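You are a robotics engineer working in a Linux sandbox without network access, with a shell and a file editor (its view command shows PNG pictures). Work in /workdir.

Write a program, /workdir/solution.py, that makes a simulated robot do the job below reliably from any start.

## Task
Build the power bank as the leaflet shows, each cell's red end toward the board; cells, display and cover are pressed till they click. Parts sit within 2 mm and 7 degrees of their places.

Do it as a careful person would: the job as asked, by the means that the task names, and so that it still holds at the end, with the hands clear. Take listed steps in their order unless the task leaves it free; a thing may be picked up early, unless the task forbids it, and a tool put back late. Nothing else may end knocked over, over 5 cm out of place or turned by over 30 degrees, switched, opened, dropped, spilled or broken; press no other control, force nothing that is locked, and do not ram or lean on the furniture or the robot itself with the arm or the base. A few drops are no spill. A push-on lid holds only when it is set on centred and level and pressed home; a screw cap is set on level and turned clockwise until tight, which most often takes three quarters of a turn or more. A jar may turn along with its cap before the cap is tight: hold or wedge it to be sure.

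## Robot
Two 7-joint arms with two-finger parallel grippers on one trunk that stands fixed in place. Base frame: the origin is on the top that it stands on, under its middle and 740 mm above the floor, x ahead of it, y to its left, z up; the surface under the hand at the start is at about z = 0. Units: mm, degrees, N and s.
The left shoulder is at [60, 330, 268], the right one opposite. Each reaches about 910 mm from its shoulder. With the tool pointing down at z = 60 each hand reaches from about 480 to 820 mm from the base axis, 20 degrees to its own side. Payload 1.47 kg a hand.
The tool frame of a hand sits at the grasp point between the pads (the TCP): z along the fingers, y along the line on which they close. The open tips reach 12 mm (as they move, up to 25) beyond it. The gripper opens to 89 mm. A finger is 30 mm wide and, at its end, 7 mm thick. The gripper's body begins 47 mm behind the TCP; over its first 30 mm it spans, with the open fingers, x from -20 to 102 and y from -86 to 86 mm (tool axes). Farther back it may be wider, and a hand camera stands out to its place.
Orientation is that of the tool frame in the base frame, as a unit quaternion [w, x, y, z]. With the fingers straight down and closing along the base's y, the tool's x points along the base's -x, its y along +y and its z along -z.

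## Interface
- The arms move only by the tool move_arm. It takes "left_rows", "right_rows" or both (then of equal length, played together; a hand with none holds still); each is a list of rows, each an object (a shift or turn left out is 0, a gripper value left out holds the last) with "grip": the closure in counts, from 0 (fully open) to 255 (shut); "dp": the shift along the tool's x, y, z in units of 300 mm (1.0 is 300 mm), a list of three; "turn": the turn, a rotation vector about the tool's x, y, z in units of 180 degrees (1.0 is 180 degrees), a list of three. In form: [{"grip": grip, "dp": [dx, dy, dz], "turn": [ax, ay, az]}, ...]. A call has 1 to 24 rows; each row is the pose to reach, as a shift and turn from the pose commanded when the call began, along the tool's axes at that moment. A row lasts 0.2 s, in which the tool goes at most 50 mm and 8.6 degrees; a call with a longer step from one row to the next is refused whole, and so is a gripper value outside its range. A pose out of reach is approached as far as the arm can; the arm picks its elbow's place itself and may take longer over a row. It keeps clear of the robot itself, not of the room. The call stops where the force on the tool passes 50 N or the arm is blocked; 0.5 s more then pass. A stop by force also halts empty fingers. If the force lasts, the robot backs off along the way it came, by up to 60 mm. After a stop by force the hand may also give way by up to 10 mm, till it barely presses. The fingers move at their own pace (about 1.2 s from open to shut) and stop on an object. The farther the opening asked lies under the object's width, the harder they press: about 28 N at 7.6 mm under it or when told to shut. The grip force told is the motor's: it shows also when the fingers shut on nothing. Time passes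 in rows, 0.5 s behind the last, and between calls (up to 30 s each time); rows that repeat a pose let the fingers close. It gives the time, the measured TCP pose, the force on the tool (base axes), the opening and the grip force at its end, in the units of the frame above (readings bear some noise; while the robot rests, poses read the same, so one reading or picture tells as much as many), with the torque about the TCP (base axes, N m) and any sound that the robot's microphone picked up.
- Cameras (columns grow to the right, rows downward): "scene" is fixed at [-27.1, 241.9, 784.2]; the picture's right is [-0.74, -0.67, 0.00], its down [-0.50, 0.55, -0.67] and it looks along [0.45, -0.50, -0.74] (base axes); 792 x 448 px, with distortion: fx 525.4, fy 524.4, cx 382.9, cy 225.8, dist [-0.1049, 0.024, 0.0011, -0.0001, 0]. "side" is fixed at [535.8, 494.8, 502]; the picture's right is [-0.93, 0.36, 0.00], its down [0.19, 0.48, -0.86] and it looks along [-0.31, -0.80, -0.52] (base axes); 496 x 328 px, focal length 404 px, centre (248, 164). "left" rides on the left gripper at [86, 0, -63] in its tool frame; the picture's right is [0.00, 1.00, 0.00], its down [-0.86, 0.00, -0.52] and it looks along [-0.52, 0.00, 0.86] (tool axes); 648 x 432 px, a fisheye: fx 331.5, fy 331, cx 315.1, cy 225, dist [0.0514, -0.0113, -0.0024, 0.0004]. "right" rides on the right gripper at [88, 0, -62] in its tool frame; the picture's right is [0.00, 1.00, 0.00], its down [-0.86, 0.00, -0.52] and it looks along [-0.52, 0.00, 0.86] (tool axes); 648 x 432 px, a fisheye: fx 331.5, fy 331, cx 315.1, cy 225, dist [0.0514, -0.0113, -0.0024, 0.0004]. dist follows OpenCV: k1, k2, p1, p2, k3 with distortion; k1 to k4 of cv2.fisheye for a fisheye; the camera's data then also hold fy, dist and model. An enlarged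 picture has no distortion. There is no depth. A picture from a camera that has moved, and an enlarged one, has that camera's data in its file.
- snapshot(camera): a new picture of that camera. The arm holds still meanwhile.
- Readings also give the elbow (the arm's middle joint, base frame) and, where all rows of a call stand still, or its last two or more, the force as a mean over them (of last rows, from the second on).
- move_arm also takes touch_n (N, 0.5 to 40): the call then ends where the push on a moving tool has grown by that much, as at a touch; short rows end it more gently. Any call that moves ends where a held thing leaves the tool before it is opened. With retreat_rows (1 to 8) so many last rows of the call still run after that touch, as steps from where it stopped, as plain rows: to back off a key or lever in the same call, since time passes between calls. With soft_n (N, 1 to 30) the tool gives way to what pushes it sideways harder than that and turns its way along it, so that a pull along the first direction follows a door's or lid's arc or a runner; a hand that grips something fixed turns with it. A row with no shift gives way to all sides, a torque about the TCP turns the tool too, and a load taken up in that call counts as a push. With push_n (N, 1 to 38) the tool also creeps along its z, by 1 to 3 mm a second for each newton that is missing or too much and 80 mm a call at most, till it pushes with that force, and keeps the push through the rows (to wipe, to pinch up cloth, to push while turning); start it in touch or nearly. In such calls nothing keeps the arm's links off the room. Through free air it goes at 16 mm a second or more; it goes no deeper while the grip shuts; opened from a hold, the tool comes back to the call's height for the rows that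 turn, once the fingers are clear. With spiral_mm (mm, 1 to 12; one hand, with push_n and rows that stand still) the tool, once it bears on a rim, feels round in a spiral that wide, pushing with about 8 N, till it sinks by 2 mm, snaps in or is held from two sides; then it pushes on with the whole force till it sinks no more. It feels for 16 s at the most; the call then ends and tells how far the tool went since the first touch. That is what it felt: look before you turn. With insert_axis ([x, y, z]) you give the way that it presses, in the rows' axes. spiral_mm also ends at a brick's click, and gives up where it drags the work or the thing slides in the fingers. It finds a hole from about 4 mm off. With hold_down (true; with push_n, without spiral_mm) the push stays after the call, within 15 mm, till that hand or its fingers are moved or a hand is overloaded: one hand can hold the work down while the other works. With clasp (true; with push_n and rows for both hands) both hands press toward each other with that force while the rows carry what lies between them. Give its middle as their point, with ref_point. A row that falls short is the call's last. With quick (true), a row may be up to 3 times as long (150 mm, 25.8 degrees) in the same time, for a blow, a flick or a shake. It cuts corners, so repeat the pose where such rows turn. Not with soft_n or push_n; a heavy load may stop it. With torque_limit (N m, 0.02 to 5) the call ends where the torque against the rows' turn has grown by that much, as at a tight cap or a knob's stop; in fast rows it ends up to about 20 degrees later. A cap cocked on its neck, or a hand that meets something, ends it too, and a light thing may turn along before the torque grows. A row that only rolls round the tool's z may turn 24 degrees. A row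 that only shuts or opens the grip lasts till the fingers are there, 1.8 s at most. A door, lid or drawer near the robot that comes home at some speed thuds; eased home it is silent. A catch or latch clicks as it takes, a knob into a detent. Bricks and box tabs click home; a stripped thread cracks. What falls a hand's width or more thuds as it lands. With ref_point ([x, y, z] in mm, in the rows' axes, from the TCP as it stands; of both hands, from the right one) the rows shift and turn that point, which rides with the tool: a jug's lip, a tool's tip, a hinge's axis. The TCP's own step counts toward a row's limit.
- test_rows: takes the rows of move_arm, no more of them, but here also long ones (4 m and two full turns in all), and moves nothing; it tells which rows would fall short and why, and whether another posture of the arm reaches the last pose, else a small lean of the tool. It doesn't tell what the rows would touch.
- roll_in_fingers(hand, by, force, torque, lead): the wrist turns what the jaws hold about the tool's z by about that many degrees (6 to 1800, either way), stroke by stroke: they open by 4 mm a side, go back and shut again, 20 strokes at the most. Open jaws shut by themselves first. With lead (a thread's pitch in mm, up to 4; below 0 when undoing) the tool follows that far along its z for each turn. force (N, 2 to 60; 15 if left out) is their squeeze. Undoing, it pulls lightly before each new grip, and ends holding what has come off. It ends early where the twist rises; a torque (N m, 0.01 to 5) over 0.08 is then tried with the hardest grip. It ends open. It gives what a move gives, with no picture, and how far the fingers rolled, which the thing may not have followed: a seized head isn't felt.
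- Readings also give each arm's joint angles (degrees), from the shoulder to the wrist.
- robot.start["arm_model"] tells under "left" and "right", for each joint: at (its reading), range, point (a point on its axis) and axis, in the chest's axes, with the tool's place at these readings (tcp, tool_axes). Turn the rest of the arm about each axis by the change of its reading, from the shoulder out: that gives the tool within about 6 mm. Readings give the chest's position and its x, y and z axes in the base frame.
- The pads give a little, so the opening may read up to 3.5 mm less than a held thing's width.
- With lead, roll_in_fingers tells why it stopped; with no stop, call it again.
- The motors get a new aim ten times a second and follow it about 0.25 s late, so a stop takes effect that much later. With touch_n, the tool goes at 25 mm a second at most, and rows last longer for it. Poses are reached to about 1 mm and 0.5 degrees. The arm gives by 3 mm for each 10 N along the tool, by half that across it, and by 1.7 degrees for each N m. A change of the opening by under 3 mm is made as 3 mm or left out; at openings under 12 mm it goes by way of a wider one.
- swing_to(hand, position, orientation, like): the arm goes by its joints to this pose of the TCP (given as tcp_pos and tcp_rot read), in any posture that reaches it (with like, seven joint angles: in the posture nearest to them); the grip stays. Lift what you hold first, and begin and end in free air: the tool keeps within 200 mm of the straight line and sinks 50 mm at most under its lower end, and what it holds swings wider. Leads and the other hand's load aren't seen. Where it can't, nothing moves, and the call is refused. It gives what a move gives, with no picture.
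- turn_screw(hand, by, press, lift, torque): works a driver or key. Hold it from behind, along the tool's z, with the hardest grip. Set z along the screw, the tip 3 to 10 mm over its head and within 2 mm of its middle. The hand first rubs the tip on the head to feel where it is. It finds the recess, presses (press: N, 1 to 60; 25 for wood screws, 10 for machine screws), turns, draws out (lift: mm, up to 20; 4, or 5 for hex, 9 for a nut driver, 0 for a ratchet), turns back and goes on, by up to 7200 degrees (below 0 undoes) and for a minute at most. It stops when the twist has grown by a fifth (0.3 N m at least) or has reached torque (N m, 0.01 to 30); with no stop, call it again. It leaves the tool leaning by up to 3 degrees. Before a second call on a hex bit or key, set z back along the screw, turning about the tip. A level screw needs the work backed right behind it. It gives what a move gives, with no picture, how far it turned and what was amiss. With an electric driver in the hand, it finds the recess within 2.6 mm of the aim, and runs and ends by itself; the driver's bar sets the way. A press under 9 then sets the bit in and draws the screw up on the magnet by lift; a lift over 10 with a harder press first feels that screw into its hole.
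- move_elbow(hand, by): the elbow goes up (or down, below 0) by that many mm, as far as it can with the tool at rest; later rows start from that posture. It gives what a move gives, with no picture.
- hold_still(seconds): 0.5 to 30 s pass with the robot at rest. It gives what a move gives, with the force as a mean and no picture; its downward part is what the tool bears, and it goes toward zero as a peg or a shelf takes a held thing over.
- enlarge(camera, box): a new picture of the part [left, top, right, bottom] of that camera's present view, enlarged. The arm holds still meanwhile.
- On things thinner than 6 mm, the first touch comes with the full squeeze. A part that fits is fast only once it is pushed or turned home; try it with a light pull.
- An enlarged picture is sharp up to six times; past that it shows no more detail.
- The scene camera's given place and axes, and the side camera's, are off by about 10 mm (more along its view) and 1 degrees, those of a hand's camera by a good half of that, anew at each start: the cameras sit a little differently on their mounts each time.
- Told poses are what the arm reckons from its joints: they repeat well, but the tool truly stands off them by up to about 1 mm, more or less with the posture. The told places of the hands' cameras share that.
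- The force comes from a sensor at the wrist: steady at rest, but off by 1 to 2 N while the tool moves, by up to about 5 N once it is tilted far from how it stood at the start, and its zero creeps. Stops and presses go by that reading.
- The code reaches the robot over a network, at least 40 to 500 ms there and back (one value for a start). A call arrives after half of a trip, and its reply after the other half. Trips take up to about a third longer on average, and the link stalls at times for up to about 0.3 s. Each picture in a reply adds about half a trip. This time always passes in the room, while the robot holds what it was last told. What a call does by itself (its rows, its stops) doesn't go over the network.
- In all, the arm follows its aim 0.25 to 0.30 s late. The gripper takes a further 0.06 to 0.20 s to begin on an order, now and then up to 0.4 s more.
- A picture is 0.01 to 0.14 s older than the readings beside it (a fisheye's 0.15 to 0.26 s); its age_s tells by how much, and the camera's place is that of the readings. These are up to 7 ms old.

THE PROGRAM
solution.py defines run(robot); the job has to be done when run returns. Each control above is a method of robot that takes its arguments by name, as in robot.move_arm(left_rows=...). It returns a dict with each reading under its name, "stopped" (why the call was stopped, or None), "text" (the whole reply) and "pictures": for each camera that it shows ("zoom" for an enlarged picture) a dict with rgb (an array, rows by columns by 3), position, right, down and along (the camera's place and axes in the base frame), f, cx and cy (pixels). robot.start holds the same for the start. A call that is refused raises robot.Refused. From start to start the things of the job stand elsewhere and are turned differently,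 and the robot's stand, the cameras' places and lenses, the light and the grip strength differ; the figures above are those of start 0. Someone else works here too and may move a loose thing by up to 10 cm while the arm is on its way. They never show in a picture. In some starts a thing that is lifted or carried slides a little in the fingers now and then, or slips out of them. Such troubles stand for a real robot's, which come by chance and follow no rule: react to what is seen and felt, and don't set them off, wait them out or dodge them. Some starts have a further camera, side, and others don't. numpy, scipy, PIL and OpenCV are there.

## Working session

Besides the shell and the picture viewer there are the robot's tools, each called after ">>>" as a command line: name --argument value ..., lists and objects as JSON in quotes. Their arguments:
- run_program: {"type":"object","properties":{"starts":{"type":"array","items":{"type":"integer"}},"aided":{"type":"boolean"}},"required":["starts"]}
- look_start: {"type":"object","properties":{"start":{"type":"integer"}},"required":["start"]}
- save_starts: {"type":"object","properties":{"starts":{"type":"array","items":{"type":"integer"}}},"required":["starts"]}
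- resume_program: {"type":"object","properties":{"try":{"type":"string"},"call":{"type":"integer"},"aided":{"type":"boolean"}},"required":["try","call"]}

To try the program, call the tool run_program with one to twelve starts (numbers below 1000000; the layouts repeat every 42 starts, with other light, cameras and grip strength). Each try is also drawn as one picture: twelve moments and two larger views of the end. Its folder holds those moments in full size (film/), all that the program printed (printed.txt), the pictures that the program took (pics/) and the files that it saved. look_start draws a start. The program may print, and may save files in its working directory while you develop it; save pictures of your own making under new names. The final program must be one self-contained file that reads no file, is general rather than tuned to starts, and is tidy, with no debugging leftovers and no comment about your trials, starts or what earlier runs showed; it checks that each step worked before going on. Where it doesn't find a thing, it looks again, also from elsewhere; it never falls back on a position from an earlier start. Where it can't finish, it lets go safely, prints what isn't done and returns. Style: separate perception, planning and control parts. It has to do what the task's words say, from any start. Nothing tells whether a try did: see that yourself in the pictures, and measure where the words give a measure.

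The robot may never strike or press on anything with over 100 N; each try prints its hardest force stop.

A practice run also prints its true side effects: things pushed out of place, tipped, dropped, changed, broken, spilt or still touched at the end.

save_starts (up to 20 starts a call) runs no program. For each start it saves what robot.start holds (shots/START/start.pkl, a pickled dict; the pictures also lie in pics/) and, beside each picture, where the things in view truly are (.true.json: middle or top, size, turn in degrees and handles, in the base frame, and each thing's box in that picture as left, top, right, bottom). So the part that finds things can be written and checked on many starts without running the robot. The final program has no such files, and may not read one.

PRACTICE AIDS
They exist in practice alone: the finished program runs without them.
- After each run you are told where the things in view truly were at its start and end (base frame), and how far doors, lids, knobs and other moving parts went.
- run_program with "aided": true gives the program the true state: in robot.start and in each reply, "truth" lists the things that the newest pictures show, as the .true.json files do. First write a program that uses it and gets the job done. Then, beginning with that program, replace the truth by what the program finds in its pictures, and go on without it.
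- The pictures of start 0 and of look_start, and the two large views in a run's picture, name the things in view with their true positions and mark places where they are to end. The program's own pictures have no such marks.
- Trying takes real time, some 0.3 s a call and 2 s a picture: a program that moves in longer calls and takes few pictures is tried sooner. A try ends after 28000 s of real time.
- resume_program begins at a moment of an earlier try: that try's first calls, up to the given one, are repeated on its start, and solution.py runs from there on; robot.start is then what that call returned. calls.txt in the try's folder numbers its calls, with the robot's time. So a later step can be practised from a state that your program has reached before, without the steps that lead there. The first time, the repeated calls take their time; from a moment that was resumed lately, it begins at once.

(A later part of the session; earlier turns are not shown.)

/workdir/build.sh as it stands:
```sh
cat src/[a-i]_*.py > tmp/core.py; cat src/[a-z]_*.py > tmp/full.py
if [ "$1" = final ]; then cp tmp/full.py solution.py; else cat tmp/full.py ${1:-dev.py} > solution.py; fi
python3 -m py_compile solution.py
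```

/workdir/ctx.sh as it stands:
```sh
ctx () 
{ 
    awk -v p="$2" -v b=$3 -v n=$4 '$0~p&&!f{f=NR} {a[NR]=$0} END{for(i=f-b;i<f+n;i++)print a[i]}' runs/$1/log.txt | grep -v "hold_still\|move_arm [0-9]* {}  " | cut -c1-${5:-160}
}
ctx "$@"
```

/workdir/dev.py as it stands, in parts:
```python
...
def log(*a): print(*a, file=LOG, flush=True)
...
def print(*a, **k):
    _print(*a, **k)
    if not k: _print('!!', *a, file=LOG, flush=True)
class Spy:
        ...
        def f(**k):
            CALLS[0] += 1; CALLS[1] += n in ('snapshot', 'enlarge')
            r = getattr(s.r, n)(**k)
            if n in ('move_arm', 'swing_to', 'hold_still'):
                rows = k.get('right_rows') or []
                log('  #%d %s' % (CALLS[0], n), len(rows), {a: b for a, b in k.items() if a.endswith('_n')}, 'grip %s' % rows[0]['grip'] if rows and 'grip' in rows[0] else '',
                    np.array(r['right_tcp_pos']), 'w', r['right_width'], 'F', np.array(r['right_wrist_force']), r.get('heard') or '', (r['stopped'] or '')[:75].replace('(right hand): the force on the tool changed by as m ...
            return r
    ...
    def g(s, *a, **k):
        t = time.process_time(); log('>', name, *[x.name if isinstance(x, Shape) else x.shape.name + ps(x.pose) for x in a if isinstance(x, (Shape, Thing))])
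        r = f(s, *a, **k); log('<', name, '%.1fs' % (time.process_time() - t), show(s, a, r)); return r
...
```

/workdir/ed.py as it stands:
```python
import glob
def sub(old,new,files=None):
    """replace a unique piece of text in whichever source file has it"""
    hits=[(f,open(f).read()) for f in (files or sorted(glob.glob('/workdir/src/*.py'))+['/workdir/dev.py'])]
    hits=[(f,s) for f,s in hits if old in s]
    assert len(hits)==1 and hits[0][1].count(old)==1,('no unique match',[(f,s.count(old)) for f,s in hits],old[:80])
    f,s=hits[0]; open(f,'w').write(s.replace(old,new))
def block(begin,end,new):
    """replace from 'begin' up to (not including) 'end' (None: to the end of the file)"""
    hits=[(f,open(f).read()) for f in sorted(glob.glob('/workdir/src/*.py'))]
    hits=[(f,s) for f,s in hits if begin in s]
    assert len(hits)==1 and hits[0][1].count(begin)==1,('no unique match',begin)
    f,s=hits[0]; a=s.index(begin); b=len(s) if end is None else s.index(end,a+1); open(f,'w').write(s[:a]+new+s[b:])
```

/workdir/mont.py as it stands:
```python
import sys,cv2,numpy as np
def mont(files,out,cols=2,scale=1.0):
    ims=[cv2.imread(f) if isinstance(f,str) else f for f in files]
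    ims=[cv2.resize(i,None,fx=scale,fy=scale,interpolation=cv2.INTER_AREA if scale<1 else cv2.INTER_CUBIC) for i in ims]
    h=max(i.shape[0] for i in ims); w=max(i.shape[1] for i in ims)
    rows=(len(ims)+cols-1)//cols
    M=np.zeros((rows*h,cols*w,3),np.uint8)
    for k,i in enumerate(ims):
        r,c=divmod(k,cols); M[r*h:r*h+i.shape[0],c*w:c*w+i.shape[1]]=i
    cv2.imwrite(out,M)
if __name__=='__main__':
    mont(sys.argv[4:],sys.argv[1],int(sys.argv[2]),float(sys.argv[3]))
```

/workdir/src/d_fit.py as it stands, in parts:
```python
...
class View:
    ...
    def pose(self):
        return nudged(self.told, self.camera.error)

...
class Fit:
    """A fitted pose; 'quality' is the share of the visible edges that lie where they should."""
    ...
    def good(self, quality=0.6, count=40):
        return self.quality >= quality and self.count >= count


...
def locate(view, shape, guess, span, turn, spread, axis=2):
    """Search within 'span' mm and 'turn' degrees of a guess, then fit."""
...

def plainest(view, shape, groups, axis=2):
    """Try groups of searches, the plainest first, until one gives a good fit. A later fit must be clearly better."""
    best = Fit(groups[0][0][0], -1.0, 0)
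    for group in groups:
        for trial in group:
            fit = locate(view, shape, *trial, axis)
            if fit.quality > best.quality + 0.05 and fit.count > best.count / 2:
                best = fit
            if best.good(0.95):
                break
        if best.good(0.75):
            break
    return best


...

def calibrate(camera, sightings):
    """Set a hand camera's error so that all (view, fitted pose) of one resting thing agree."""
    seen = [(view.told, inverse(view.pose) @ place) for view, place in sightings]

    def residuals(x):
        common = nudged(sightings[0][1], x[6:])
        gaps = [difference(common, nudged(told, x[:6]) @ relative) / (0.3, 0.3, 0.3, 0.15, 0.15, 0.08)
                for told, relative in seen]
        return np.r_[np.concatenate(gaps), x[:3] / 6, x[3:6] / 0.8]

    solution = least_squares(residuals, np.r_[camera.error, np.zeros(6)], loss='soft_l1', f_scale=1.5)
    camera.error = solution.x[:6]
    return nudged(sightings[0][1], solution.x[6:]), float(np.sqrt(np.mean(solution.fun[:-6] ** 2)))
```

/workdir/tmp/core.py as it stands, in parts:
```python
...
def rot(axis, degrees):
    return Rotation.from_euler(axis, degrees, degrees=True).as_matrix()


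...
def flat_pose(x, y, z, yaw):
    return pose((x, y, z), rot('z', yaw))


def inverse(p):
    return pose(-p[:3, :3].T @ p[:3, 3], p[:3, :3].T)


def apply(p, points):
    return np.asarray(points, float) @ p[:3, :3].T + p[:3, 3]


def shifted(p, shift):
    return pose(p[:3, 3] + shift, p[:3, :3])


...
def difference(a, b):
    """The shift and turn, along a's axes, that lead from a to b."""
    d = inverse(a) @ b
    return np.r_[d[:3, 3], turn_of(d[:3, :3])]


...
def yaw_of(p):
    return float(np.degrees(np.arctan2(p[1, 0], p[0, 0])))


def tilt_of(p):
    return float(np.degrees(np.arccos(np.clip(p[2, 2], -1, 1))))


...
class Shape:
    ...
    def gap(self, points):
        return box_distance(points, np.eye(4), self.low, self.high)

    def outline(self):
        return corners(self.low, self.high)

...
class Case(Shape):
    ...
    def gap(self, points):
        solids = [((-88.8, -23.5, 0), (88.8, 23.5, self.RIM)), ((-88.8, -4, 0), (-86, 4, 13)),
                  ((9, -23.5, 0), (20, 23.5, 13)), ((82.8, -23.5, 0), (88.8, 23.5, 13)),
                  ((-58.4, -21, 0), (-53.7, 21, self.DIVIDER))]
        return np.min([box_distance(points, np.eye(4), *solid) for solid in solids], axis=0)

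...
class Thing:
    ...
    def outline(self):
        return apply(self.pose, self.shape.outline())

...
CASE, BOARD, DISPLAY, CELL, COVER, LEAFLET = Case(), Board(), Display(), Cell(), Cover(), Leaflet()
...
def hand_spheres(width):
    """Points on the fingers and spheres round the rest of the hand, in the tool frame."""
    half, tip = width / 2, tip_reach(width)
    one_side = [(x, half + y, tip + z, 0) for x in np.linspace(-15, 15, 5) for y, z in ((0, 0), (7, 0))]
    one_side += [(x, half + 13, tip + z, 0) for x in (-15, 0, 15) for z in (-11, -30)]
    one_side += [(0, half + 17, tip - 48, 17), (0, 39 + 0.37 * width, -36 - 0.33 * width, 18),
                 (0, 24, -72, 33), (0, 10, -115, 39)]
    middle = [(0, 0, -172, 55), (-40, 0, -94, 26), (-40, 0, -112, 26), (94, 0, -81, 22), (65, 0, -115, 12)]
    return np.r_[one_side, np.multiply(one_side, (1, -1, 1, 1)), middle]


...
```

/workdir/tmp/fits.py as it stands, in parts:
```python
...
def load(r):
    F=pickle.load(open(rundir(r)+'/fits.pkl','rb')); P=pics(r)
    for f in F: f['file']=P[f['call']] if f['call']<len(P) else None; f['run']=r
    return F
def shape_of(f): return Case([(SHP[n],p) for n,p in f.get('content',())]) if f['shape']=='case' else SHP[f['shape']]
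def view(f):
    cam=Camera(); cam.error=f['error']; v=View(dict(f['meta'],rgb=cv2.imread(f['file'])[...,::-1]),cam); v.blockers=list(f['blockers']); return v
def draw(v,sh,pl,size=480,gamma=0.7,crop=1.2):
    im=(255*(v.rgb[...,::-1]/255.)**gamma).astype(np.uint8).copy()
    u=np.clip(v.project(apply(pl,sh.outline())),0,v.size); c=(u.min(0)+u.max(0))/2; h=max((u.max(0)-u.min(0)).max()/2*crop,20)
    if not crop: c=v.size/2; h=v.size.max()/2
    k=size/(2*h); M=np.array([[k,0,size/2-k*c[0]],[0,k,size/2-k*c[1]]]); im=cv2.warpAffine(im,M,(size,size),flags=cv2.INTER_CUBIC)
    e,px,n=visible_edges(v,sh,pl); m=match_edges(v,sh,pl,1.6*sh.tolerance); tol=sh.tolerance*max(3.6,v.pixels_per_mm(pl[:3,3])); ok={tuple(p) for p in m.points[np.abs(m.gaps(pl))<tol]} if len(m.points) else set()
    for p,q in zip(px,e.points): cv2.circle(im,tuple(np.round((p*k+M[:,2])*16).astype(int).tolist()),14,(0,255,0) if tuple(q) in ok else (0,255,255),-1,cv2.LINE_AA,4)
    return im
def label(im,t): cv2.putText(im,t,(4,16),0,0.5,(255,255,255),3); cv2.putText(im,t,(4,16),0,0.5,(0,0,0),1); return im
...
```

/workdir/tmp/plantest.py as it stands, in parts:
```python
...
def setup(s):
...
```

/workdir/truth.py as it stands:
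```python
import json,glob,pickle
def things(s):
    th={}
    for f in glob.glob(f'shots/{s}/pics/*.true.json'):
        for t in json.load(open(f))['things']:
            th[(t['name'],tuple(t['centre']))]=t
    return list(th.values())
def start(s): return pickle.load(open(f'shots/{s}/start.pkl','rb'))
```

```bash
cd /workdir && ctx(){ awk -v p="$2" -v b=$3 -v n=$4 '$0~p&&!f{f=NR} {a[NR]=$0} END{for(i=f-b;i<f+n;i++)print a[i]}' runs/$1/log.txt | grep -v "hold_still\|move_arm [0-9]* {}  " | cut -c1-${5:-160}; }; declare -f ctx > ctx.sh; echo 'ctx "$@"' >> ctx.sh; ctx 029_start17 "board lies askew" 22 14; echo; ctx 029_start17 "cover does not sit" 32 8; echo;  ctx 029_start21 "no room at the seat" 36 2; echo; ctx 029_start30 "cell lies askew" 14 12
```

```text
> place board
  fit p33 refit_held board span 0 q 0.76 n 236 (311.9 -205.2 32.2 | 0.3 0.9 81.4) d [-0.2  0.8 -0.9  0.1  0.6  0.1]
  fit p33 refit_held board span 2 q 0.76 n 236 (311.9 -205.2 32.2 | 0.3 0.9 81.4) d [-0.2  0.8 -0.9  0.1  0.6  0.1]
  fit p34 refit case span 3 q 0.97 n 470 (322.9 -134.7 3.4 | 0.2 -0.1 81.2) d [-0.5  0.5 -0.4 -0.  -0.   0. ]
  fit p35 refit_held board span 0 q 0.81 n 236 (311.9 -205.7 19.0 | 0.2 -0.1 81.4) d [ 0.2 -0.4  0.  -0.  -0.1  0. ]
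  fit p35 refit_held board span 2 q 0.81 n 236 (311.9 -205.7 19.0 | 0.2 -0.1 81.4) d [ 0.2 -0.4  0.  -0.  -0.1  0. ]
  fit p36 refit case span 3 q 0.96 n 441 (323.0 -134.6 3.2 | 0.1 -0.1 81.2) d [ 0.2 -0.1 -0.2 -0.  -0.  -0. ]
  #97 move_arm 3 {'touch_n': 4.0}  [ 311.8 -208.6   38.4] w 35.6 F [-0.6 -1.1  1.4]    
  #98 move_arm 1 {} grip 139 [ 311.9 -208.5   38.3] w 40.0 F [-0.2 -0.1  0. ]    
  fit p37 refit board span 3 q 0.99 n 178 (312.3 -203.1 12.0 | 0.0 0.0 81.4) d [2.2 0.  1.9 0.  0.  0.2]
  fit p38 refit case span 3 q 0.95 n 566 (323.1 -134.3 3.4 | 0.1 0.0 81.2) d [ 0.3 -0.1  0.3 -0.   0.1  0. ]
  fit p38 refit case span 3 q 0.95 n 566 (323.1 -134.3 3.4 | 0.1 0.0 81.2) d [ 0.3 -0.1  0.3 -0.   0.1  0. ]
rests_on board [ 1.9  0.2  1.5 -0.1 -0.   0.2] False
!! board: the board lies askew
> review
  #103 move_arm 1 {} grip 0 [ 311.4 -208.8   83.1] w 88.3 F [-0.3  0.   0. ]    
  fit p39 refit case span 3 q 0.96 n 563 (322.9 -134.3 3.2 | 0.2 0.1 81.2) d [-0.   0.2 -0.2  0.   0.1  0. ]
  fit p40 refit board span 3 q 0.84 n 145 (313.5 -201.7 14.3 | 0.0 0.0 81.3) d [ 1.6 -1.   2.3  0.   0.  -0.1]
  fit p40 refit board span 3 q 0.95 n 145 (311.9 -204.4 10.4 | 0.7 3.1 81.1) d [-1.3  0.2 -1.6  0.7  3.1 -0.4]
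< review 0.6s 
rests_on board [ 0.6  0.1  0.1  0.5  3.  -0.2] True
> press_home board(311.9 -204.4 10.4 | 0.7 3.1 81.1)
< press_home 0.0s 
> fetch display
> plan display(364.8 59.6 10.3 | 0.0 0.0 -69.8)

  #290 move_arm 1 {} grip 89 [ 328.1 -121.1  110.1] w 58.0 F [-0.1  0.3  0.2]    
  fit p80 refit cover span 3 q 0.97 n 358 (419.2 -251.9 3.5 | -0.0 -0.0 -75.9) d [-0.1 -0.7  1.  -0.  -0.  -0. ]
> plan cover(419.2 -251.9 3.5 | -0.0 -0.0 -75.9)
< plan 0.1s cost 0 open 58.0 swing False (419.2 -251.9 30.0 | -180.0 0.0 104.1)
  #295 move_arm 9 {'touch_n': 4.0}  [ 419.1 -252.2   29.4] w 58.0 F [0.  0.1 0.3]   [ 11   5   2 150   0  25 -92] 
  #296 move_arm 1 {} grip 146 [ 419.  -252.3   29.7] w 47.1 F [ 0.1 -0.1  0.5]    
< fetch 0.4s 
> place cover
  fit p81 refit_held cover span 0 q 0.48 n 358 (253.9 -119.7 36.7 | 0.9 -0.6 80.9) d [ 0.6 -0.1 -0.5  0.  -0.8 -0.1]
  fit p81 refit_held cover span 2 q 0.48 n 358 (253.9 -119.7 36.7 | 0.9 -0.6 80.9) d [ 0.6 -0.1 -0.5  0.  -0.8 -0.1]
  fit p81 refit_held cover span 10 q 0.44 n 358 (253.5 -118.4 35.0 | -0.1 -1.4 80.8) d [ 1.9  0.5 -2.2 -1.  -1.6 -0.2]
> lay_down
  fit p82 refit_held cover span 0 q 0.52 n 358 (253.9 -119.7 36.7 | 0.8 -0.6 81.0) d [ 0.6 -0.1 -0.5 -0.1 -0.8 -0. ]
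  fit p82 refit_held cover span 2 q 0.52 n 358 (253.9 -119.7 36.7 | 0.8 -0.6 81.0) d [ 0.6 -0.1 -0.5 -0.1 -0.8 -0. ]
  fit p82 refit_held cover span 10 q 0.50 n 358 (253.5 -118.4 35.0 | 0.1 -1.5 80.8) d [ 1.9  0.5 -2.2 -0.8 -1.6 -0.2]
  #306 move_arm 17 {'touch_n': 4.0}  [219.7 -89.6  27.1] w 47.1 F [0.  0.1 0.1]  stopped in row 17 (right hand): the force on the tool change [  6 -11  56 165  
  #307 move_arm 1 {} grip 107 [219.7 -89.6  27. ] w 51.3 F [-0.1  0.   0.2]    
  fit p83 refit cover span 3 q 0.66 n 358 (218.8 -89.5 0.6 | 0.0 -0.0 81.2) d [-0.2  1.  -0.1  0.  -0.   0.1]
  fit p83 refit cover span 3 q 0.78 n 358 (218.6 -89.4 0.9 | 0.8 -0.3 81.2) d [-0.1  1.2  0.2  1.  -0.1  0.2]
< lay_down 0.9s 
!! cover: the cover does not sit in the fingers as it should
> review
  #311 move_arm 1 {} grip 0 [220.1 -89.3  72. ] w 88.8 F [0.  0.3 0. ]    
  fit p84 refit case span 3 q 0.90 n 803 (324.6 -131.9 3.6 | 0.5 0.2 81.2) d [-0.5  0.4  0.3 -0.1  0.1 -0. ]
  fit p84 refit case span 3 q 0.90 n 802 (324.6 -131.9 3.7 | 0.0 0.2 81.2) d [-0.5  0.4  0.4 -0.5  0.2 -0. ]
< review 0.5s 

< press_home 0.0s 
> fetch display
> plan display(423.6 27.2 11.9 | 0.0 0.0 -97.9)
< plan 0.2s cost 0 open 35.0 swing False (423.6 27.2 39.8 | 180.0 -0.0 82.1)
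  #88 move_arm 1 {} grip 155 [ 336.5 -220.5   85.1] w 34.8 F [-0.2  0.1  0. ]    
  fit p32 refit display span 3 q 1.00 n 212 (424.5 26.1 9.9 | 0.0 -0.0 -98.1) d [ 1.   1.1 -2.   0.  -0.  -0.2]
> plan display(424.5 26.1 9.9 | 0.0 -0.0 -98.1)
< plan 0.1s cost 0 open 35.0 swing False (424.5 26.1 37.8 | 180.0 0.0 81.9)
  #94 move_arm 9 {'touch_n': 4.0}  [424.3  26.3  37.9] w 34.8 F [-0.4  0.2 -0.2]   [  8  30  37 118 -28  41 -18] 
  #95 move_arm 1 {} grip 212 [424.6  26.3  38.1] w 23.9 F [ 0.1  0.4 -0.1]    
< fetch 0.4s 
> place display
  fit p33 refit_held display span 0 q 0.51 n 212 (331.5 -218.9 36.9 | -0.1 10.4 173.7) d [-1.   0.5 -1.6  0.   9.1  0.7]
  fit p33 refit_held display span 2 q 0.74 n 212 (338.4 -218.9 43.3 | -1.5 5.6 171.7) d [-8.  -0.4  4.6 -1.3  4.4 -1.2]
  fit p33 refit_held display span 10 q 0.74 n 212 (338.5 -218.9 43.3 | -1.5 5.6 171.7) d [-8.  -0.4  4.6 -1.2  4.4 -1.2]
  fit p34 refit case span 3 q 0.77 n 282 (264.2 -210.0 2.0 | -0.3 1.3 172.8) d [-0.1  0.   0.2  0.   0.  -0. ]
  fit p34 refit case span 3 q 0.77 n 282 (264.2 -210.0 2.0 | -0.2 1.3 172.8) d [-0.1  0.   0.2  0.1  0.1 -0. ]
> lay_down
  fit p35 refit_held display span 0 q 0.72 n 212 (338.9 -218.8 43.8 | -1.9 5.5 171.2) d [-0.5 -0.1  0.5 -0.3 -0.1 -0.6]
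  fit p35 refit_held display span 2 q 0.72 n 212 (338.9 -218.8 43.8 | -1.9 5.5 171.2) d [-0.5 -0.1  0.5 -0.3 -0.1 -0.6]
  fit p35 refit_held display span 10 q 0.72 n 212 (338.9 -218.8 43.8 | -1.9 5.5 171.2) d [-0.5 -0.1  0.5 -0.3 -0.1 -0.6]
  #104 move_arm 17 {'touch_n': 4.0}  [ 373.2 -209.3   33.1] w 23.9 F [0.2 0.  0.6]  stopped in row 13 (right hand): the force on the tool change [-12   2  32 15
  #105 move_arm 1 {} grip 173 [ 373.2 -209.3   33.1] w 29.1 F [ 0.1  0.2 -0.1]    
  fit p36 refit display span 3 q 1.00 n 212 (371.2 -209.9 3.1 | -0.0 -0.0 172.8) d [ 8.5  1.  -6.5 -0.  -0.   1.5]
< lay_down 0.7s 
!! display: the fingers have no room at the seat
> review

  fit p39 refit_held cell span 2 q 0.69 n 207 (271.0 -58.1 28.1 | 0.0 -1.6 -10.5) d [ 0.3  0.1 -0.3 -0.  -0.   0. ]
  fit p39 refit_held cell span 10 q 0.69 n 207 (271.0 -58.1 28.1 | 0.0 -1.6 -10.5) d [ 0.3  0.1 -0.3 -0.  -0.   0. ]
  fit p40 refit case span 3 q 0.80 n 356 (293.8 -51.0 2.3 | -0.0 -1.6 -10.4) d [ 0.2  0.1 -0.2 -0.1  0.   0. ]
  fit p40 refit case span 3 q 0.80 n 357 (293.8 -51.0 2.3 | -0.3 -1.6 -10.4) d [ 0.2  0.  -0.2 -0.4  0.1  0. ]
  #133 move_arm 4 {'touch_n': 4.0}  [271.2 -57.5  42.2] w 18.1 F [-0.1  0.  -0.6]  stopped in row 4 (right hand): the force on the tool changed  
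  #134 move_arm 1 {} grip 189 [271.3 -57.4  42.3] w 23.2 F [ 0.   0.  -0.3]    
  fit p41 refit cell span 3 q 0.78 n 171 (267.4 -57.5 24.9 | 0.0 -0.0 -10.4) d [-3.5 -0.1  4.7  0.  -0.  -0. ]
  fit p41 refit cell span 3 q 0.81 n 171 (269.8 -57.7 21.8 | 0.0 -2.1 -10.6) d [-1.   0.1  1.6 -0.  -0.5 -0.2]
  fit p42 refit case span 3 q 0.87 n 411 (294.8 -51.2 2.1 | 0.0 -1.4 -10.2) d [ 1.   0.  -0.2  0.   0.2  0.2]
  fit p42 refit case span 3 q 0.87 n 411 (294.8 -51.1 2.0 | 0.4 -1.4 -10.2) d [ 1.   0.  -0.4  0.4  0.3  0.2]
rests_on cell [-4.4 -0.  12.3 -0.   1.4 -0.2] False
!! cell: the cell lies askew
> review
  #139 move_arm 1 {} grip 0 [269.4 -56.5  87.8] w 88.3 F [-0.3  0.  -0.3]    
  fit p43 refit case span 3 q 0.84 n 499 (295.3 -51.4 2.1 | 0.0 -1.3 -10.2) d [ 0.6 -0.2 -0.  -0.   0.1  0. ]
  fit p43 refit case span 3 q 0.85 n 493 (295.3 -51.4 2.2 | 0.1 -1.2 -10.2) d [ 0.6 -0.2  0.   0.   0.2  0. ]
  fit p44 refit cell span 3 q 0.76 n 171 (268.9 -57.3 23.2 | 0.0 -0.0 -11.0) d [ 1.5  0.5 -1.8  0.  -0.  -0.6]
  fit p44 refit cell span 3 q 0.91 n 160 (270.5 -57.8 21.5 | 0.0 -2.5 -10.7) d [ 3.1  0.3 -3.4 -0.  -2.5 -0.3]
< review 0.5s 
rests_on cell [-2.   0.4  8.7 -0.  -1.1 -0.5] True
> press_home cell(270.5 -57.8 21.5 | 0.0 -2.5 -10.7)
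```

```bash
cd /workdir && cat > tmp/t22.py <<'E'
from fits import *
ims=[]
for r,c,k in (('029_start17',81,0),('029_start17',70,0),('029_start21',33,0),('029_start21',33,1),('029_start30',41,1)):
    F=load(r); f=[f for f in F if f['call']==c][k]; ims.append(label(draw(view(f),shape_of(f),f['pose'],crop=1.5),'%s %d q%.2f'%(r,c,f['q'])))
F=load('029_start17'); f=[f for f in F if f['call']==69][0]; ims.append(cv2.resize(cv2.imread(f['file']),(480,480)))
mont(ims,'tmp/a.png',3,1)
E
OMP_NUM_THREADS=1 python3 tmp/t22.py; ls runs/029_start17/film | head -20; ls runs/029_start17/pics | sed -n 95,125p | tr '\n' ' '
```

```text
00_0s.png
01_24s.png
02_47s.png
03_70s.png
04_93s.png
05_121s.png
06_161s.png
07_202s.png
08_251s.png
09_313s.png
10_389s.png
11_479s.png
147_zoom.json 147_zoom.png 150_zoom.json 150_zoom.png 151_zoom.json 151_zoom.png 158_zoom.json 158_zoom.png 159_zoom.json 159_zoom.png 176_zoom.json 176_zoom.png 189_zoom.json 189_zoom.png 190_zoom.json 190_zoom.png 193_zoom.json 193_zoom.png 194_zoom.json 194_zoom.png 201_zoom.json 201_zoom.png 202_zoom.json 202_zoom.png 212_zoom.json 212_zoom.png 220_zoom.json 220_zoom.png 221_zoom.json 221_zoom.png 224_zoom.json 
```

View /workdir/tmp/a.png

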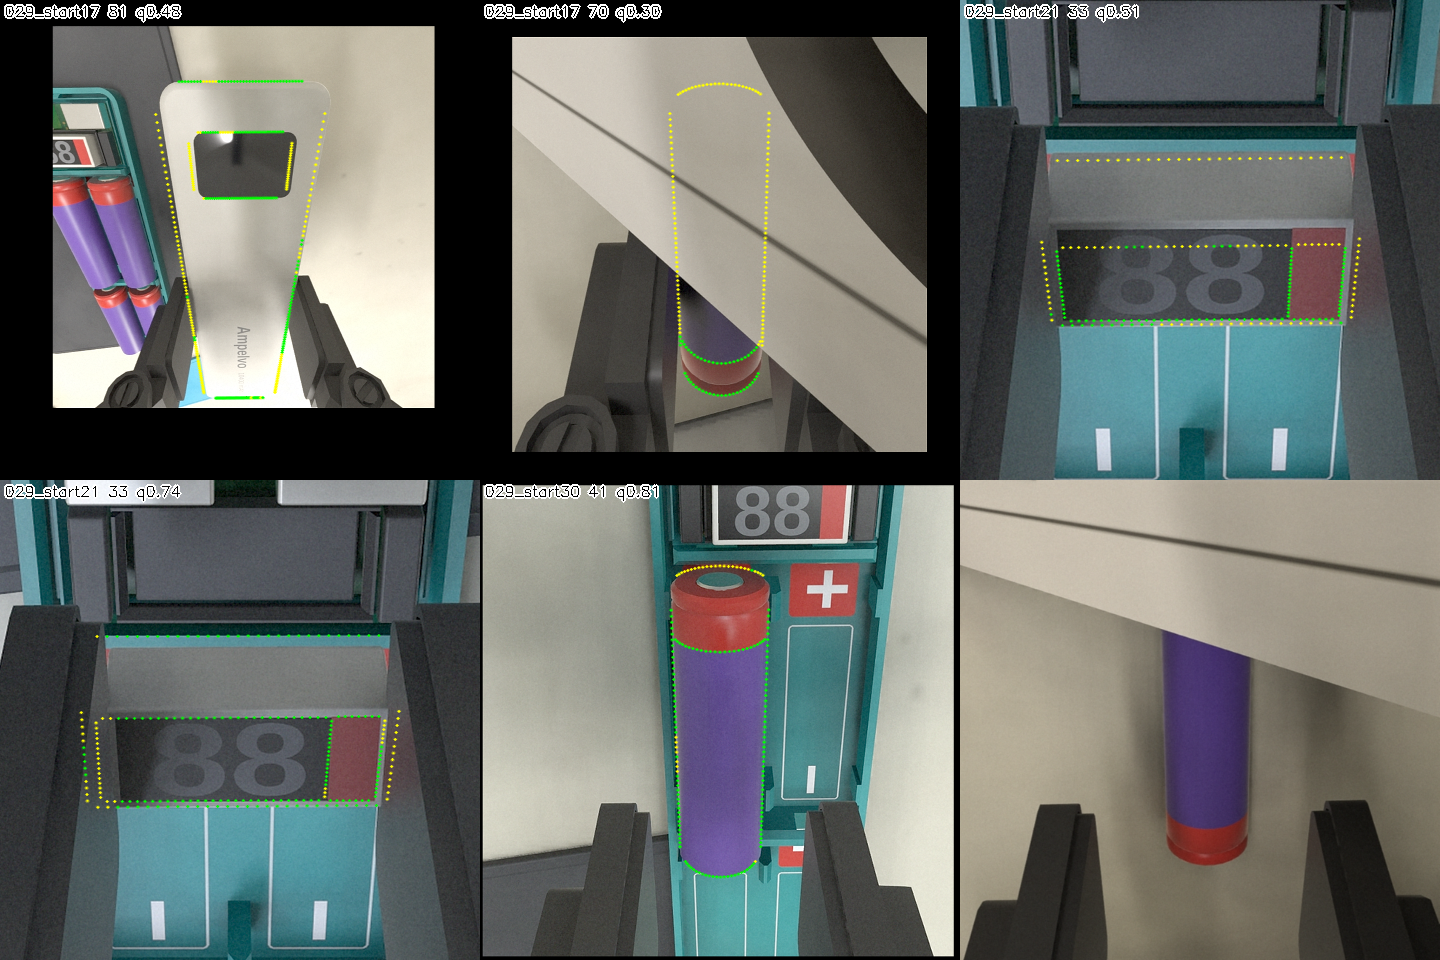

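```bash
cd /workdir && cat > tmp/t23.py <<'E'
from plantest import *
d,P,T=setup(17)
tool=pose((552,-401.4,31.8),Rotation.from_euler('xyz',(171.9,-9.9,81.5),degrees=True).as_matrix())
print(T['leaflet'][0].pose[:3,3],yaw_of(T['leaflet'][0].pose))
for L in (T['leaflet'][0],Thing(LEAFLET,flat_pose(595.1,-140.5,0,-90.5))):
    S=hand_spheres(29); p=apply(tool,S[:,:3]); g=L.gap(p)-S[:,3]
    for i in np.argsort(g)[:4]: print(S[i],p[i],apply(inverse(L.pose),p[i]),round(g[i],1))
    print()
for t in tth(17):
    if 'leaflet' in t['name']: print(t)
import glob
for r in sorted(glob.glob('runs/02[2-9]_start*')):
    try: l=[x for x in open(r+'/log.txt') if 'sweep' in x and 'leaflet' in x][-1]
    except Exception: continue
    s=int(r.split('start')[1]); L=setup(s)[2]['leaflet'][0].pose
    v=l.split('leaflet')[1].replace('(','').replace(')','').replace('|','').split()
    if len(v)>3: print(r,v[0],np.array([float(v[1]),float(v[2]),float(v[6])])-[L[0,3],L[1,3],yaw_of(L)])
E
OMP_NUM_THREADS=1 python3 tmp/t23.py
```

```text
[ 601. -142.    0.] -91.0
[ 94.   0. -81.  22.] [ 552.4 -321.8  127. ] [180.6 -45.5 127. ] 11.5
[  0. -24. -72.  33.] [ 516.7 -407.9   98.7] [267.4 -79.6  98.7] 24.4
[   0.  -10. -115.   39.] [ 523.3 -416.7  142.6] [276.  -72.9 142.6] 27.0
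[ 15.  -21.5  24.7   0. ] [ 537.3 -379.5    7.3] [238.6 -59.6   7.3] 28.6

[ 94.   0. -81.  22.] [ 552.4 -321.8  127. ] [181.6 -41.2 127. ] 8.0
[  0. -24. -72.  33.] [ 516.7 -407.9   98.7] [268.1 -76.   98.7] 25.1
[   0.  -10. -115.   39.] [ 523.3 -416.7  142.6] [276.8 -69.4 142.6] 27.8
[ 15.  -21.5  24.7   0. ] [ 537.3 -379.5    7.3] [239.5 -55.7   7.3] 29.5

{'name': 'power bank leaflet', 'centre': [601.0, -142.0, 133.0], 'size': [420.0, 193.0, 265.0], 'yaw': -91.0, 'tilt': 0, 'foot_top_z': [0.0, 265.0], 'box': [-75, 130, 418, 523]}
{'name': 'orange phone leaflet', 'centre': [583.0, 398.0, 133.0], 'size': [420.0, 193.0, 265.0], 'yaw': -90.0, 'tilt': 0, 'foot_top_z': [0.0, 265.0], 'box': [423, 115, 704, 514]}
runs/022_start0 0.69 [-1.  -1.4 -0.4]
runs/022_start1 0.67 [-0.2  0.7 -0.4]
runs/022_start2 0.64 [-0.2  1.7  1.6]
runs/022_start3 0.77 [-3.9  0.5 -0.5]
runs/023_start0 0.77 [-1.9 -0.5 -1.5]
runs/023_start1 0.66 [-2.2  0.7 -0.4]
runs/023_start2 0.66 [1.  2.6 0.6]
runs/023_start3 0.70 [-3.9  0.5 -0.5]
runs/024_start1 0.67 [-2.2  0.7 -0.4]
runs/024_start4 0.66 [-4.5  1.6 -0.7]
runs/024_start5 0.68 [-0.9  2.5 -0.5]
runs/024_start6 0.59 [0.2 3.3 0.9]
runs/024_start7 0.72 [-2.9  2.5 -0.5]
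runs/024_start8 0.72 [-3.6 -0.5 -0.7]
runs/027_start13 0.77 [-3.1  0.1 -0.2]
runs/027_start14 0.63 [-0.6 -0.5 -0.7]
runs/027_start16 0.71 [-5.9 -0.4 -0.4]
runs/027_start5 0.78 [-0.9  2.5 -0.5]
runs/027_start6 0.68 [-1.2  4.7  0.3]
runs/027_start9 0.79 [-4.9  2.5 -0.5]
runs/029_start17 0.68 [-5.9  1.5  0.5]
runs/029_start21 0.72 [-2.5 -2.  -1. ]
runs/029_start22 0.73 [-2.6  0.1  0.1]
runs/029_start26 0.80 [-5.9  1.5 -0.5]
runs/029_start30 0.79 [-3.2  3.  -0.1]
runs/029_start31 0.86 [-1.7  1.5 -1.6]
```

View /workdir/runs/029_start17/film/09_313s.png

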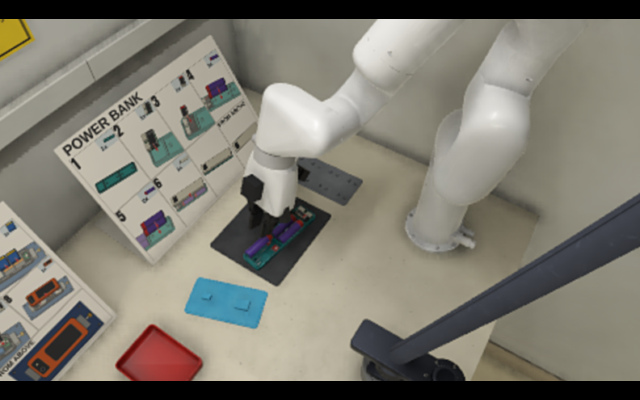

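```bash
cd /workdir && cat > tmp/e46.py <<'E'
from ed import *
sub("""                 (0, 24, -72, 33), (0, 10, -115, 39)]
    middle = [(0, 0, -172, 55), (-40, 0, -94, 26), (-40, 0, -112, 26), (94, 0, -81, 22), (65, 0, -115, 12)]""",
"""                 (0, 24, -72, 33), (0, 10, -115, 39), (95, 11, -66, 15)]
    middle = [(0, 0, -172, 55), (-40, 0, -94, 26), (-40, 0, -112, 26), (94, 0, -83, 24), (62, 0, -105, 20)]""")
block("def plainest(","def calibrate(",'''def plainest(view, shape, groups):
    """Try groups of searches, the plainest first, until one gives a good fit. A later fit must be clearly better."""
    best = Fit(groups[0][0][0], -1.0, 0)
    for group in groups:
        for trial in group:
            fit = locate(view, shape, *trial)
            if fit.quality > best.quality + 0.05 and fit.count > best.count / 2:
                best = fit
            if best.good(0.95):
                break
        if best.good(0.75):
            break
    return best


def fit_lying(view, shape, guess, span, turn):
    """Fit a thing that lies flat and near the guess, or else tilted, farther off or turned round."""
    flat = guess if tilt_of(guess) < 3 else flat_pose(*guess[:3, 3], yaw_of(guess))
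    starts = [(flat, guess, span, turn), (flat, guess, 12, 15)]
    if shape.twin is not None:
        starts.append((flat @ shape.twin, flat @ shape.twin, 8, 12))
    fit = plainest(view, shape, [[(settled, *reach, shape.settled), (free, *reach, shape.spread)]
                                 for settled, free, *reach in starts])
    sunk = -apply(fit.pose, shape.outline())[:, 2].min()
    if fit.good() and sunk > 1 and not isinstance(shape, Case):
        ray = fit.pose[:3, 3] - view.pose[:3, 3]
        fit.pose = shifted(fit.pose, ray * sunk / ray[2])
    return fit


def fit_held(view, shape, guess, axis):
    """Fit a part that has one of its axes across the fingers: it may have slid along them and turned about that."""
    spread = np.array((3, 1, 2, 1.5, 5, 1.5) if axis else (1, 3, 2, 5, 1.5, 1.5))
    spread[3] = min(spread[3], shape.spread[3])
    middle = pose(shape.middle)
    turned = [guess @ middle @ pose(rotation=rot('xy'[axis], angle)) @ inverse(middle) for angle in (12, -12, 25, -25)]
    return plainest(view, shape, [[(guess, 0, 0, spread), (guess, 2, 3, spread, axis), (guess, 2, 1.5, spread)],
                                  [(start, 5, 7, spread, axis) for start in (guess, *turned)],
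                                  [(guess, 10, 20, spread, axis)]])


''')
E
PYTHONPATH=. python3 tmp/e46.py && sh build.sh && cat > tmp/t24.py <<'E'
from fits import *
import time
for r in sys.argv[1:]:
    F=load(r); calls=sorted({f['call'] for f in F if f['who']=='refit_held'}); out=[]; t=time.time()
    for c in calls:
        fs=[f for f in F if f['call']==c]; old=fs[0]
        for f in fs[1:]:
            if f['q']>old['q']+0.05: old=f
        g=fit_held(view(fs[0]),shape_of(fs[0]),fs[0]['guess'],fs[-1]['axis'] if fs[-1]['axis']<2 else fs[0]['axis']%2 or 1)
        d=difference(old['pose'],g.pose)
        if np.abs(d).max()>0.3 or g.quality<0.6: print(r,c,fs[0]['shape'],'%.2f -> %.2f'%(old['q'],g.quality),d,difference(fs[0]['guess'],g.pose))
    print(r,len(calls),'%.1fs'%(time.time()-t))
E
(OMP_NUM_THREADS=1 timeout 500 python3 tmp/t24.py 027_start5 027_start6 027_start9 027_start13 027_start16 023_start1 023_start3 > tmp/p1.txt 2>&1 &); OMP_NUM_THREADS=1 timeout 500 python3 tmp/t24.py 029_start17 029_start21 029_start22 029_start26 029_start30 029_start31 024_start8 024_start4; sleep 8; cat tmp/p1.txt
```

```text
029_start17 70 cell 0.30 -> 0.30 [0. 0. 0. 0. 0. 0.] [ 0.87  0.53  1.7  -0.   -0.17  0.33]
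029_start17 81 cover 0.48 -> 0.70 [ 0.01  1.45 -0.04 -0.02 -0.02  0.05] [ 0.66  1.38 -0.53 -0.01 -0.81 -0.07]
029_start17 82 cover 0.52 -> 0.69 [ 0.01  1.41 -0.04 -0.06 -0.01 -0.06] [ 0.66  1.34 -0.56 -0.12 -0.78 -0.08]
029_start17 86 cover 0.51 -> 0.72 [ 0.02  1.43 -0.04  0.09 -0.02  0.04] [-0.7   1.33  0.45 -0.27  0.05  0.1 ]
029_start17 17 9.7s
029_start21 33 display 0.74 -> 0.87 [ 7.71  1.18 -5.71  1.2  -4.2   1.33] [-0.73  0.54 -1.72 -0.04  0.18  0.14]
029_start21 66 cell 0.57 -> 0.57 [0. 0. 0. 0. 0. 0.] [ 0.28 -0.04  0.27 -0.   -0.1   0.03]
029_start21 16 6.9s
029_start22 105 cover 0.73 -> 0.78 [-0.12 -0.13 -0.59  0.16  0.63 -0.15] [-0.84 -0.4  -1.14 -0.09  1.33 -0.12]
029_start22 15 6.3s
029_start26 15 7.4s
029_start30 60 cell 0.57 -> 0.82 [ 0.28 -0.69  0.69  0.08 -1.17 -1.27] [-2.06 -0.77 -3.61 -0.11 23.98 -0.5 ]
029_start30 16 7.7s
029_start31 15 8.8s
024_start8 83 cover 0.60 -> 0.60 [0. 0. 0. 0. 0. 0.] [-0.43  0.49 -0.06  0.75  0.06 -0.07]
024_start8 15 7.1s
024_start4 59 cell 0.53 -> 0.53 [0. 0. 0. 0. 0. 0.] [-1.07  0.63  0.15  0.   -0.42 -0.04]
024_start4 14 7.8s
027_start5 15 8.9s
027_start6 118 cell 0.57 -> 0.57 [0. 0. 0. 0. 0. 0.] [-1.31  0.69 -1.39  0.   -0.57  0.02]
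027_start6 30 12.4s
027_start9 15 7.4s
027_start13 16 6.0s
027_start16 16 7.9s
023_start1 33 display 0.41 -> 0.80 [-2.38 -0.31  1.06 -1.87  8.39  0.45] [-1.13  0.17 -1.39 -0.51  0.76  0.27]
023_start1 34 display 0.41 -> 0.80 [-2.45 -0.32  1.04 -1.98  8.54  0.54] [-1.12  0.17 -1.34 -0.5   0.75  0.25]
023_start1 39 display 0.47 -> 0.80 [ 0.12 -0.22  1.83  0.1   1.02 -0.18] [-0.34 -0.02 -0.76  0.32  0.18  0.08]
023_start1 40 display 0.45 -> 0.80 [ 0.11 -0.22  1.82  0.1   1.02 -0.2 ] [-0.33 -0.02 -0.74  0.32  0.17  0.08]
023_start1 45 display 0.41 -> 0.79 [-1.2  -0.14  1.57  0.57  6.42 -0.05] [-0.14 -0.04 -0.58  0.19  0.2   0.28]
023_start1 46 display 0.42 -> 0.80 [-1.2  -0.14  1.59  0.6   6.55 -0.07] [-0.1  -0.04 -0.55  0.22  0.18  0.26]
023_start1 51 display 0.39 -> 0.78 [-2.05 -0.07  1.12  0.23  8.17  0.16] [-0.96  0.03 -1.35 -0.08  1.1   0.64]
023_start1 52 display 0.41 -> 0.78 [-2.01 -0.07  1.16  0.27  8.16  0.12] [-0.94  0.02 -1.32 -0.06  1.1   0.63]
023_start1 57 display 0.48 -> 0.79 [ 2.02 -0.11  1.18 -0.06 -5.54  0.17] [-1.87  0.14 -0.6  -0.18  1.17  0.28]
023_start1 58 display 0.48 -> 0.73 [ 2.33 -0.17  1.55 -0.02 -5.94  0.08] [-1.52  0.08 -0.27 -0.16  0.76  0.2 ]
023_start1 63 display 0.36 -> 0.77 [-2.74 -0.02  1.14  0.26  9.55 -0.23] [-1.18  0.19 -1.25  0.04  1.78  0.38]
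023_start1 64 display 0.36 -> 0.77 [-2.73 -0.01  1.16  0.36  9.62 -0.3 ] [-1.17  0.18 -1.25  0.07  1.75  0.35]
023_start1 69 display 0.49 -> 0.79 [ 2.4  -0.19  1.64  0.08 -6.11 -0.03] [-0.38 -0.07 -0.62 -0.15  0.54  0.11]
023_start1 70 display 0.49 -> 0.79 [ 2.41 -0.19  1.66  0.09 -6.13 -0.05] [-0.35 -0.08 -0.59 -0.16  0.52  0.13]
023_start1 75 display 0.49 -> 0.81 [ 2.42 -0.19  1.68 -0.07 -6.29  0.15] [-0.15  0.46 -1.13  0.2   0.69  0.51]
023_start1 76 display 0.50 -> 0.82 [ 2.46 -0.19  1.74  0.03 -6.34  0.08] [-0.11  0.45 -1.09  0.25  0.67  0.47]
023_start1 81 display 0.42 -> 0.79 [-2.59 -0.06  1.38  0.11 11.2  -0.43] [-1.27  0.1  -1.11 -0.14  0.94  0.09]
023_start1 82 display 0.42 -> 0.80 [-2.62 -0.07  1.39  0.1  11.31 -0.4 ] [-1.28  0.1  -1.12 -0.15  0.93  0.1 ]
023_start1 87 display 0.40 -> 0.76 [-2.14 -0.09  1.37  0.41  9.19  0.1 ] [-1.14 -0.04 -0.72 -0.14  0.91  0.46]
023_start1 88 display 0.39 -> 0.77 [-2.17 -0.07  1.37  0.51  9.3   0.02] [-1.17 -0.03 -0.74 -0.11  0.94  0.43]
023_start1 93 display 0.49 -> 0.80 [ 2.06 -0.15  1.22 -0.15 -5.87  0.16] [-0.26  0.18 -1.29 -0.53  0.65  0.63]
023_start1 94 display 0.49 -> 0.78 [ 2.08 -0.16  1.25 -0.16 -5.91  0.16] [-0.23  0.16 -1.24 -0.54  0.63  0.64]
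023_start1 99 display 0.44 -> 0.78 [-0.35 -0.09  0.8  -0.3  -1.13 -0.2 ] [-0.86  0.03 -1.14 -0.27  0.84 -0.11]
023_start1 100 display 0.47 -> 0.79 [-8.46  2.04 -8.79  1.56  1.91 -1.6 ] [-0.87  0.03 -1.13 -0.24  0.83 -0.15]
023_start1 26 4.5s
023_start3 85 cover 0.69 -> 0.68 [-0.93 -0.03 -0.18 -0.17 -0.18  0.02] [ 0.3  -0.44 -1.24 -0.01  2.38  0.13]
023_start3 16 8.5s
```

```bash
cd /workdir && ls && wc -l src/*.py dev.py && ls runs | tail -20
```

```text
__pycache__
build.sh
build_ex.sh
ctx.sh
dev.py
ed.py
ex.py
lg.sh
lib0.py
mkcore.sh
mont.py
pics
runs
shots
show.py
solution.py
src
start0
tmp
truth.py
   121 src/a_head.py
   334 src/b_parts.py
   262 src/d_fit.py
    98 src/e_find.py
    64 src/f_arm.py
   296 src/g_plan.py
   191 src/h_grips.py
   224 src/i_hand.py
   441 src/j_task.py
    66 dev.py
  2097 total
024_start4
024_start5
024_start6
024_start7
024_start8
025_start5
026_start7
027_start13
027_start14
027_start16
027_start5
027_start6
027_start9
028_start6
029_start17
029_start21
029_start22
029_start26
029_start30
029_start31
```

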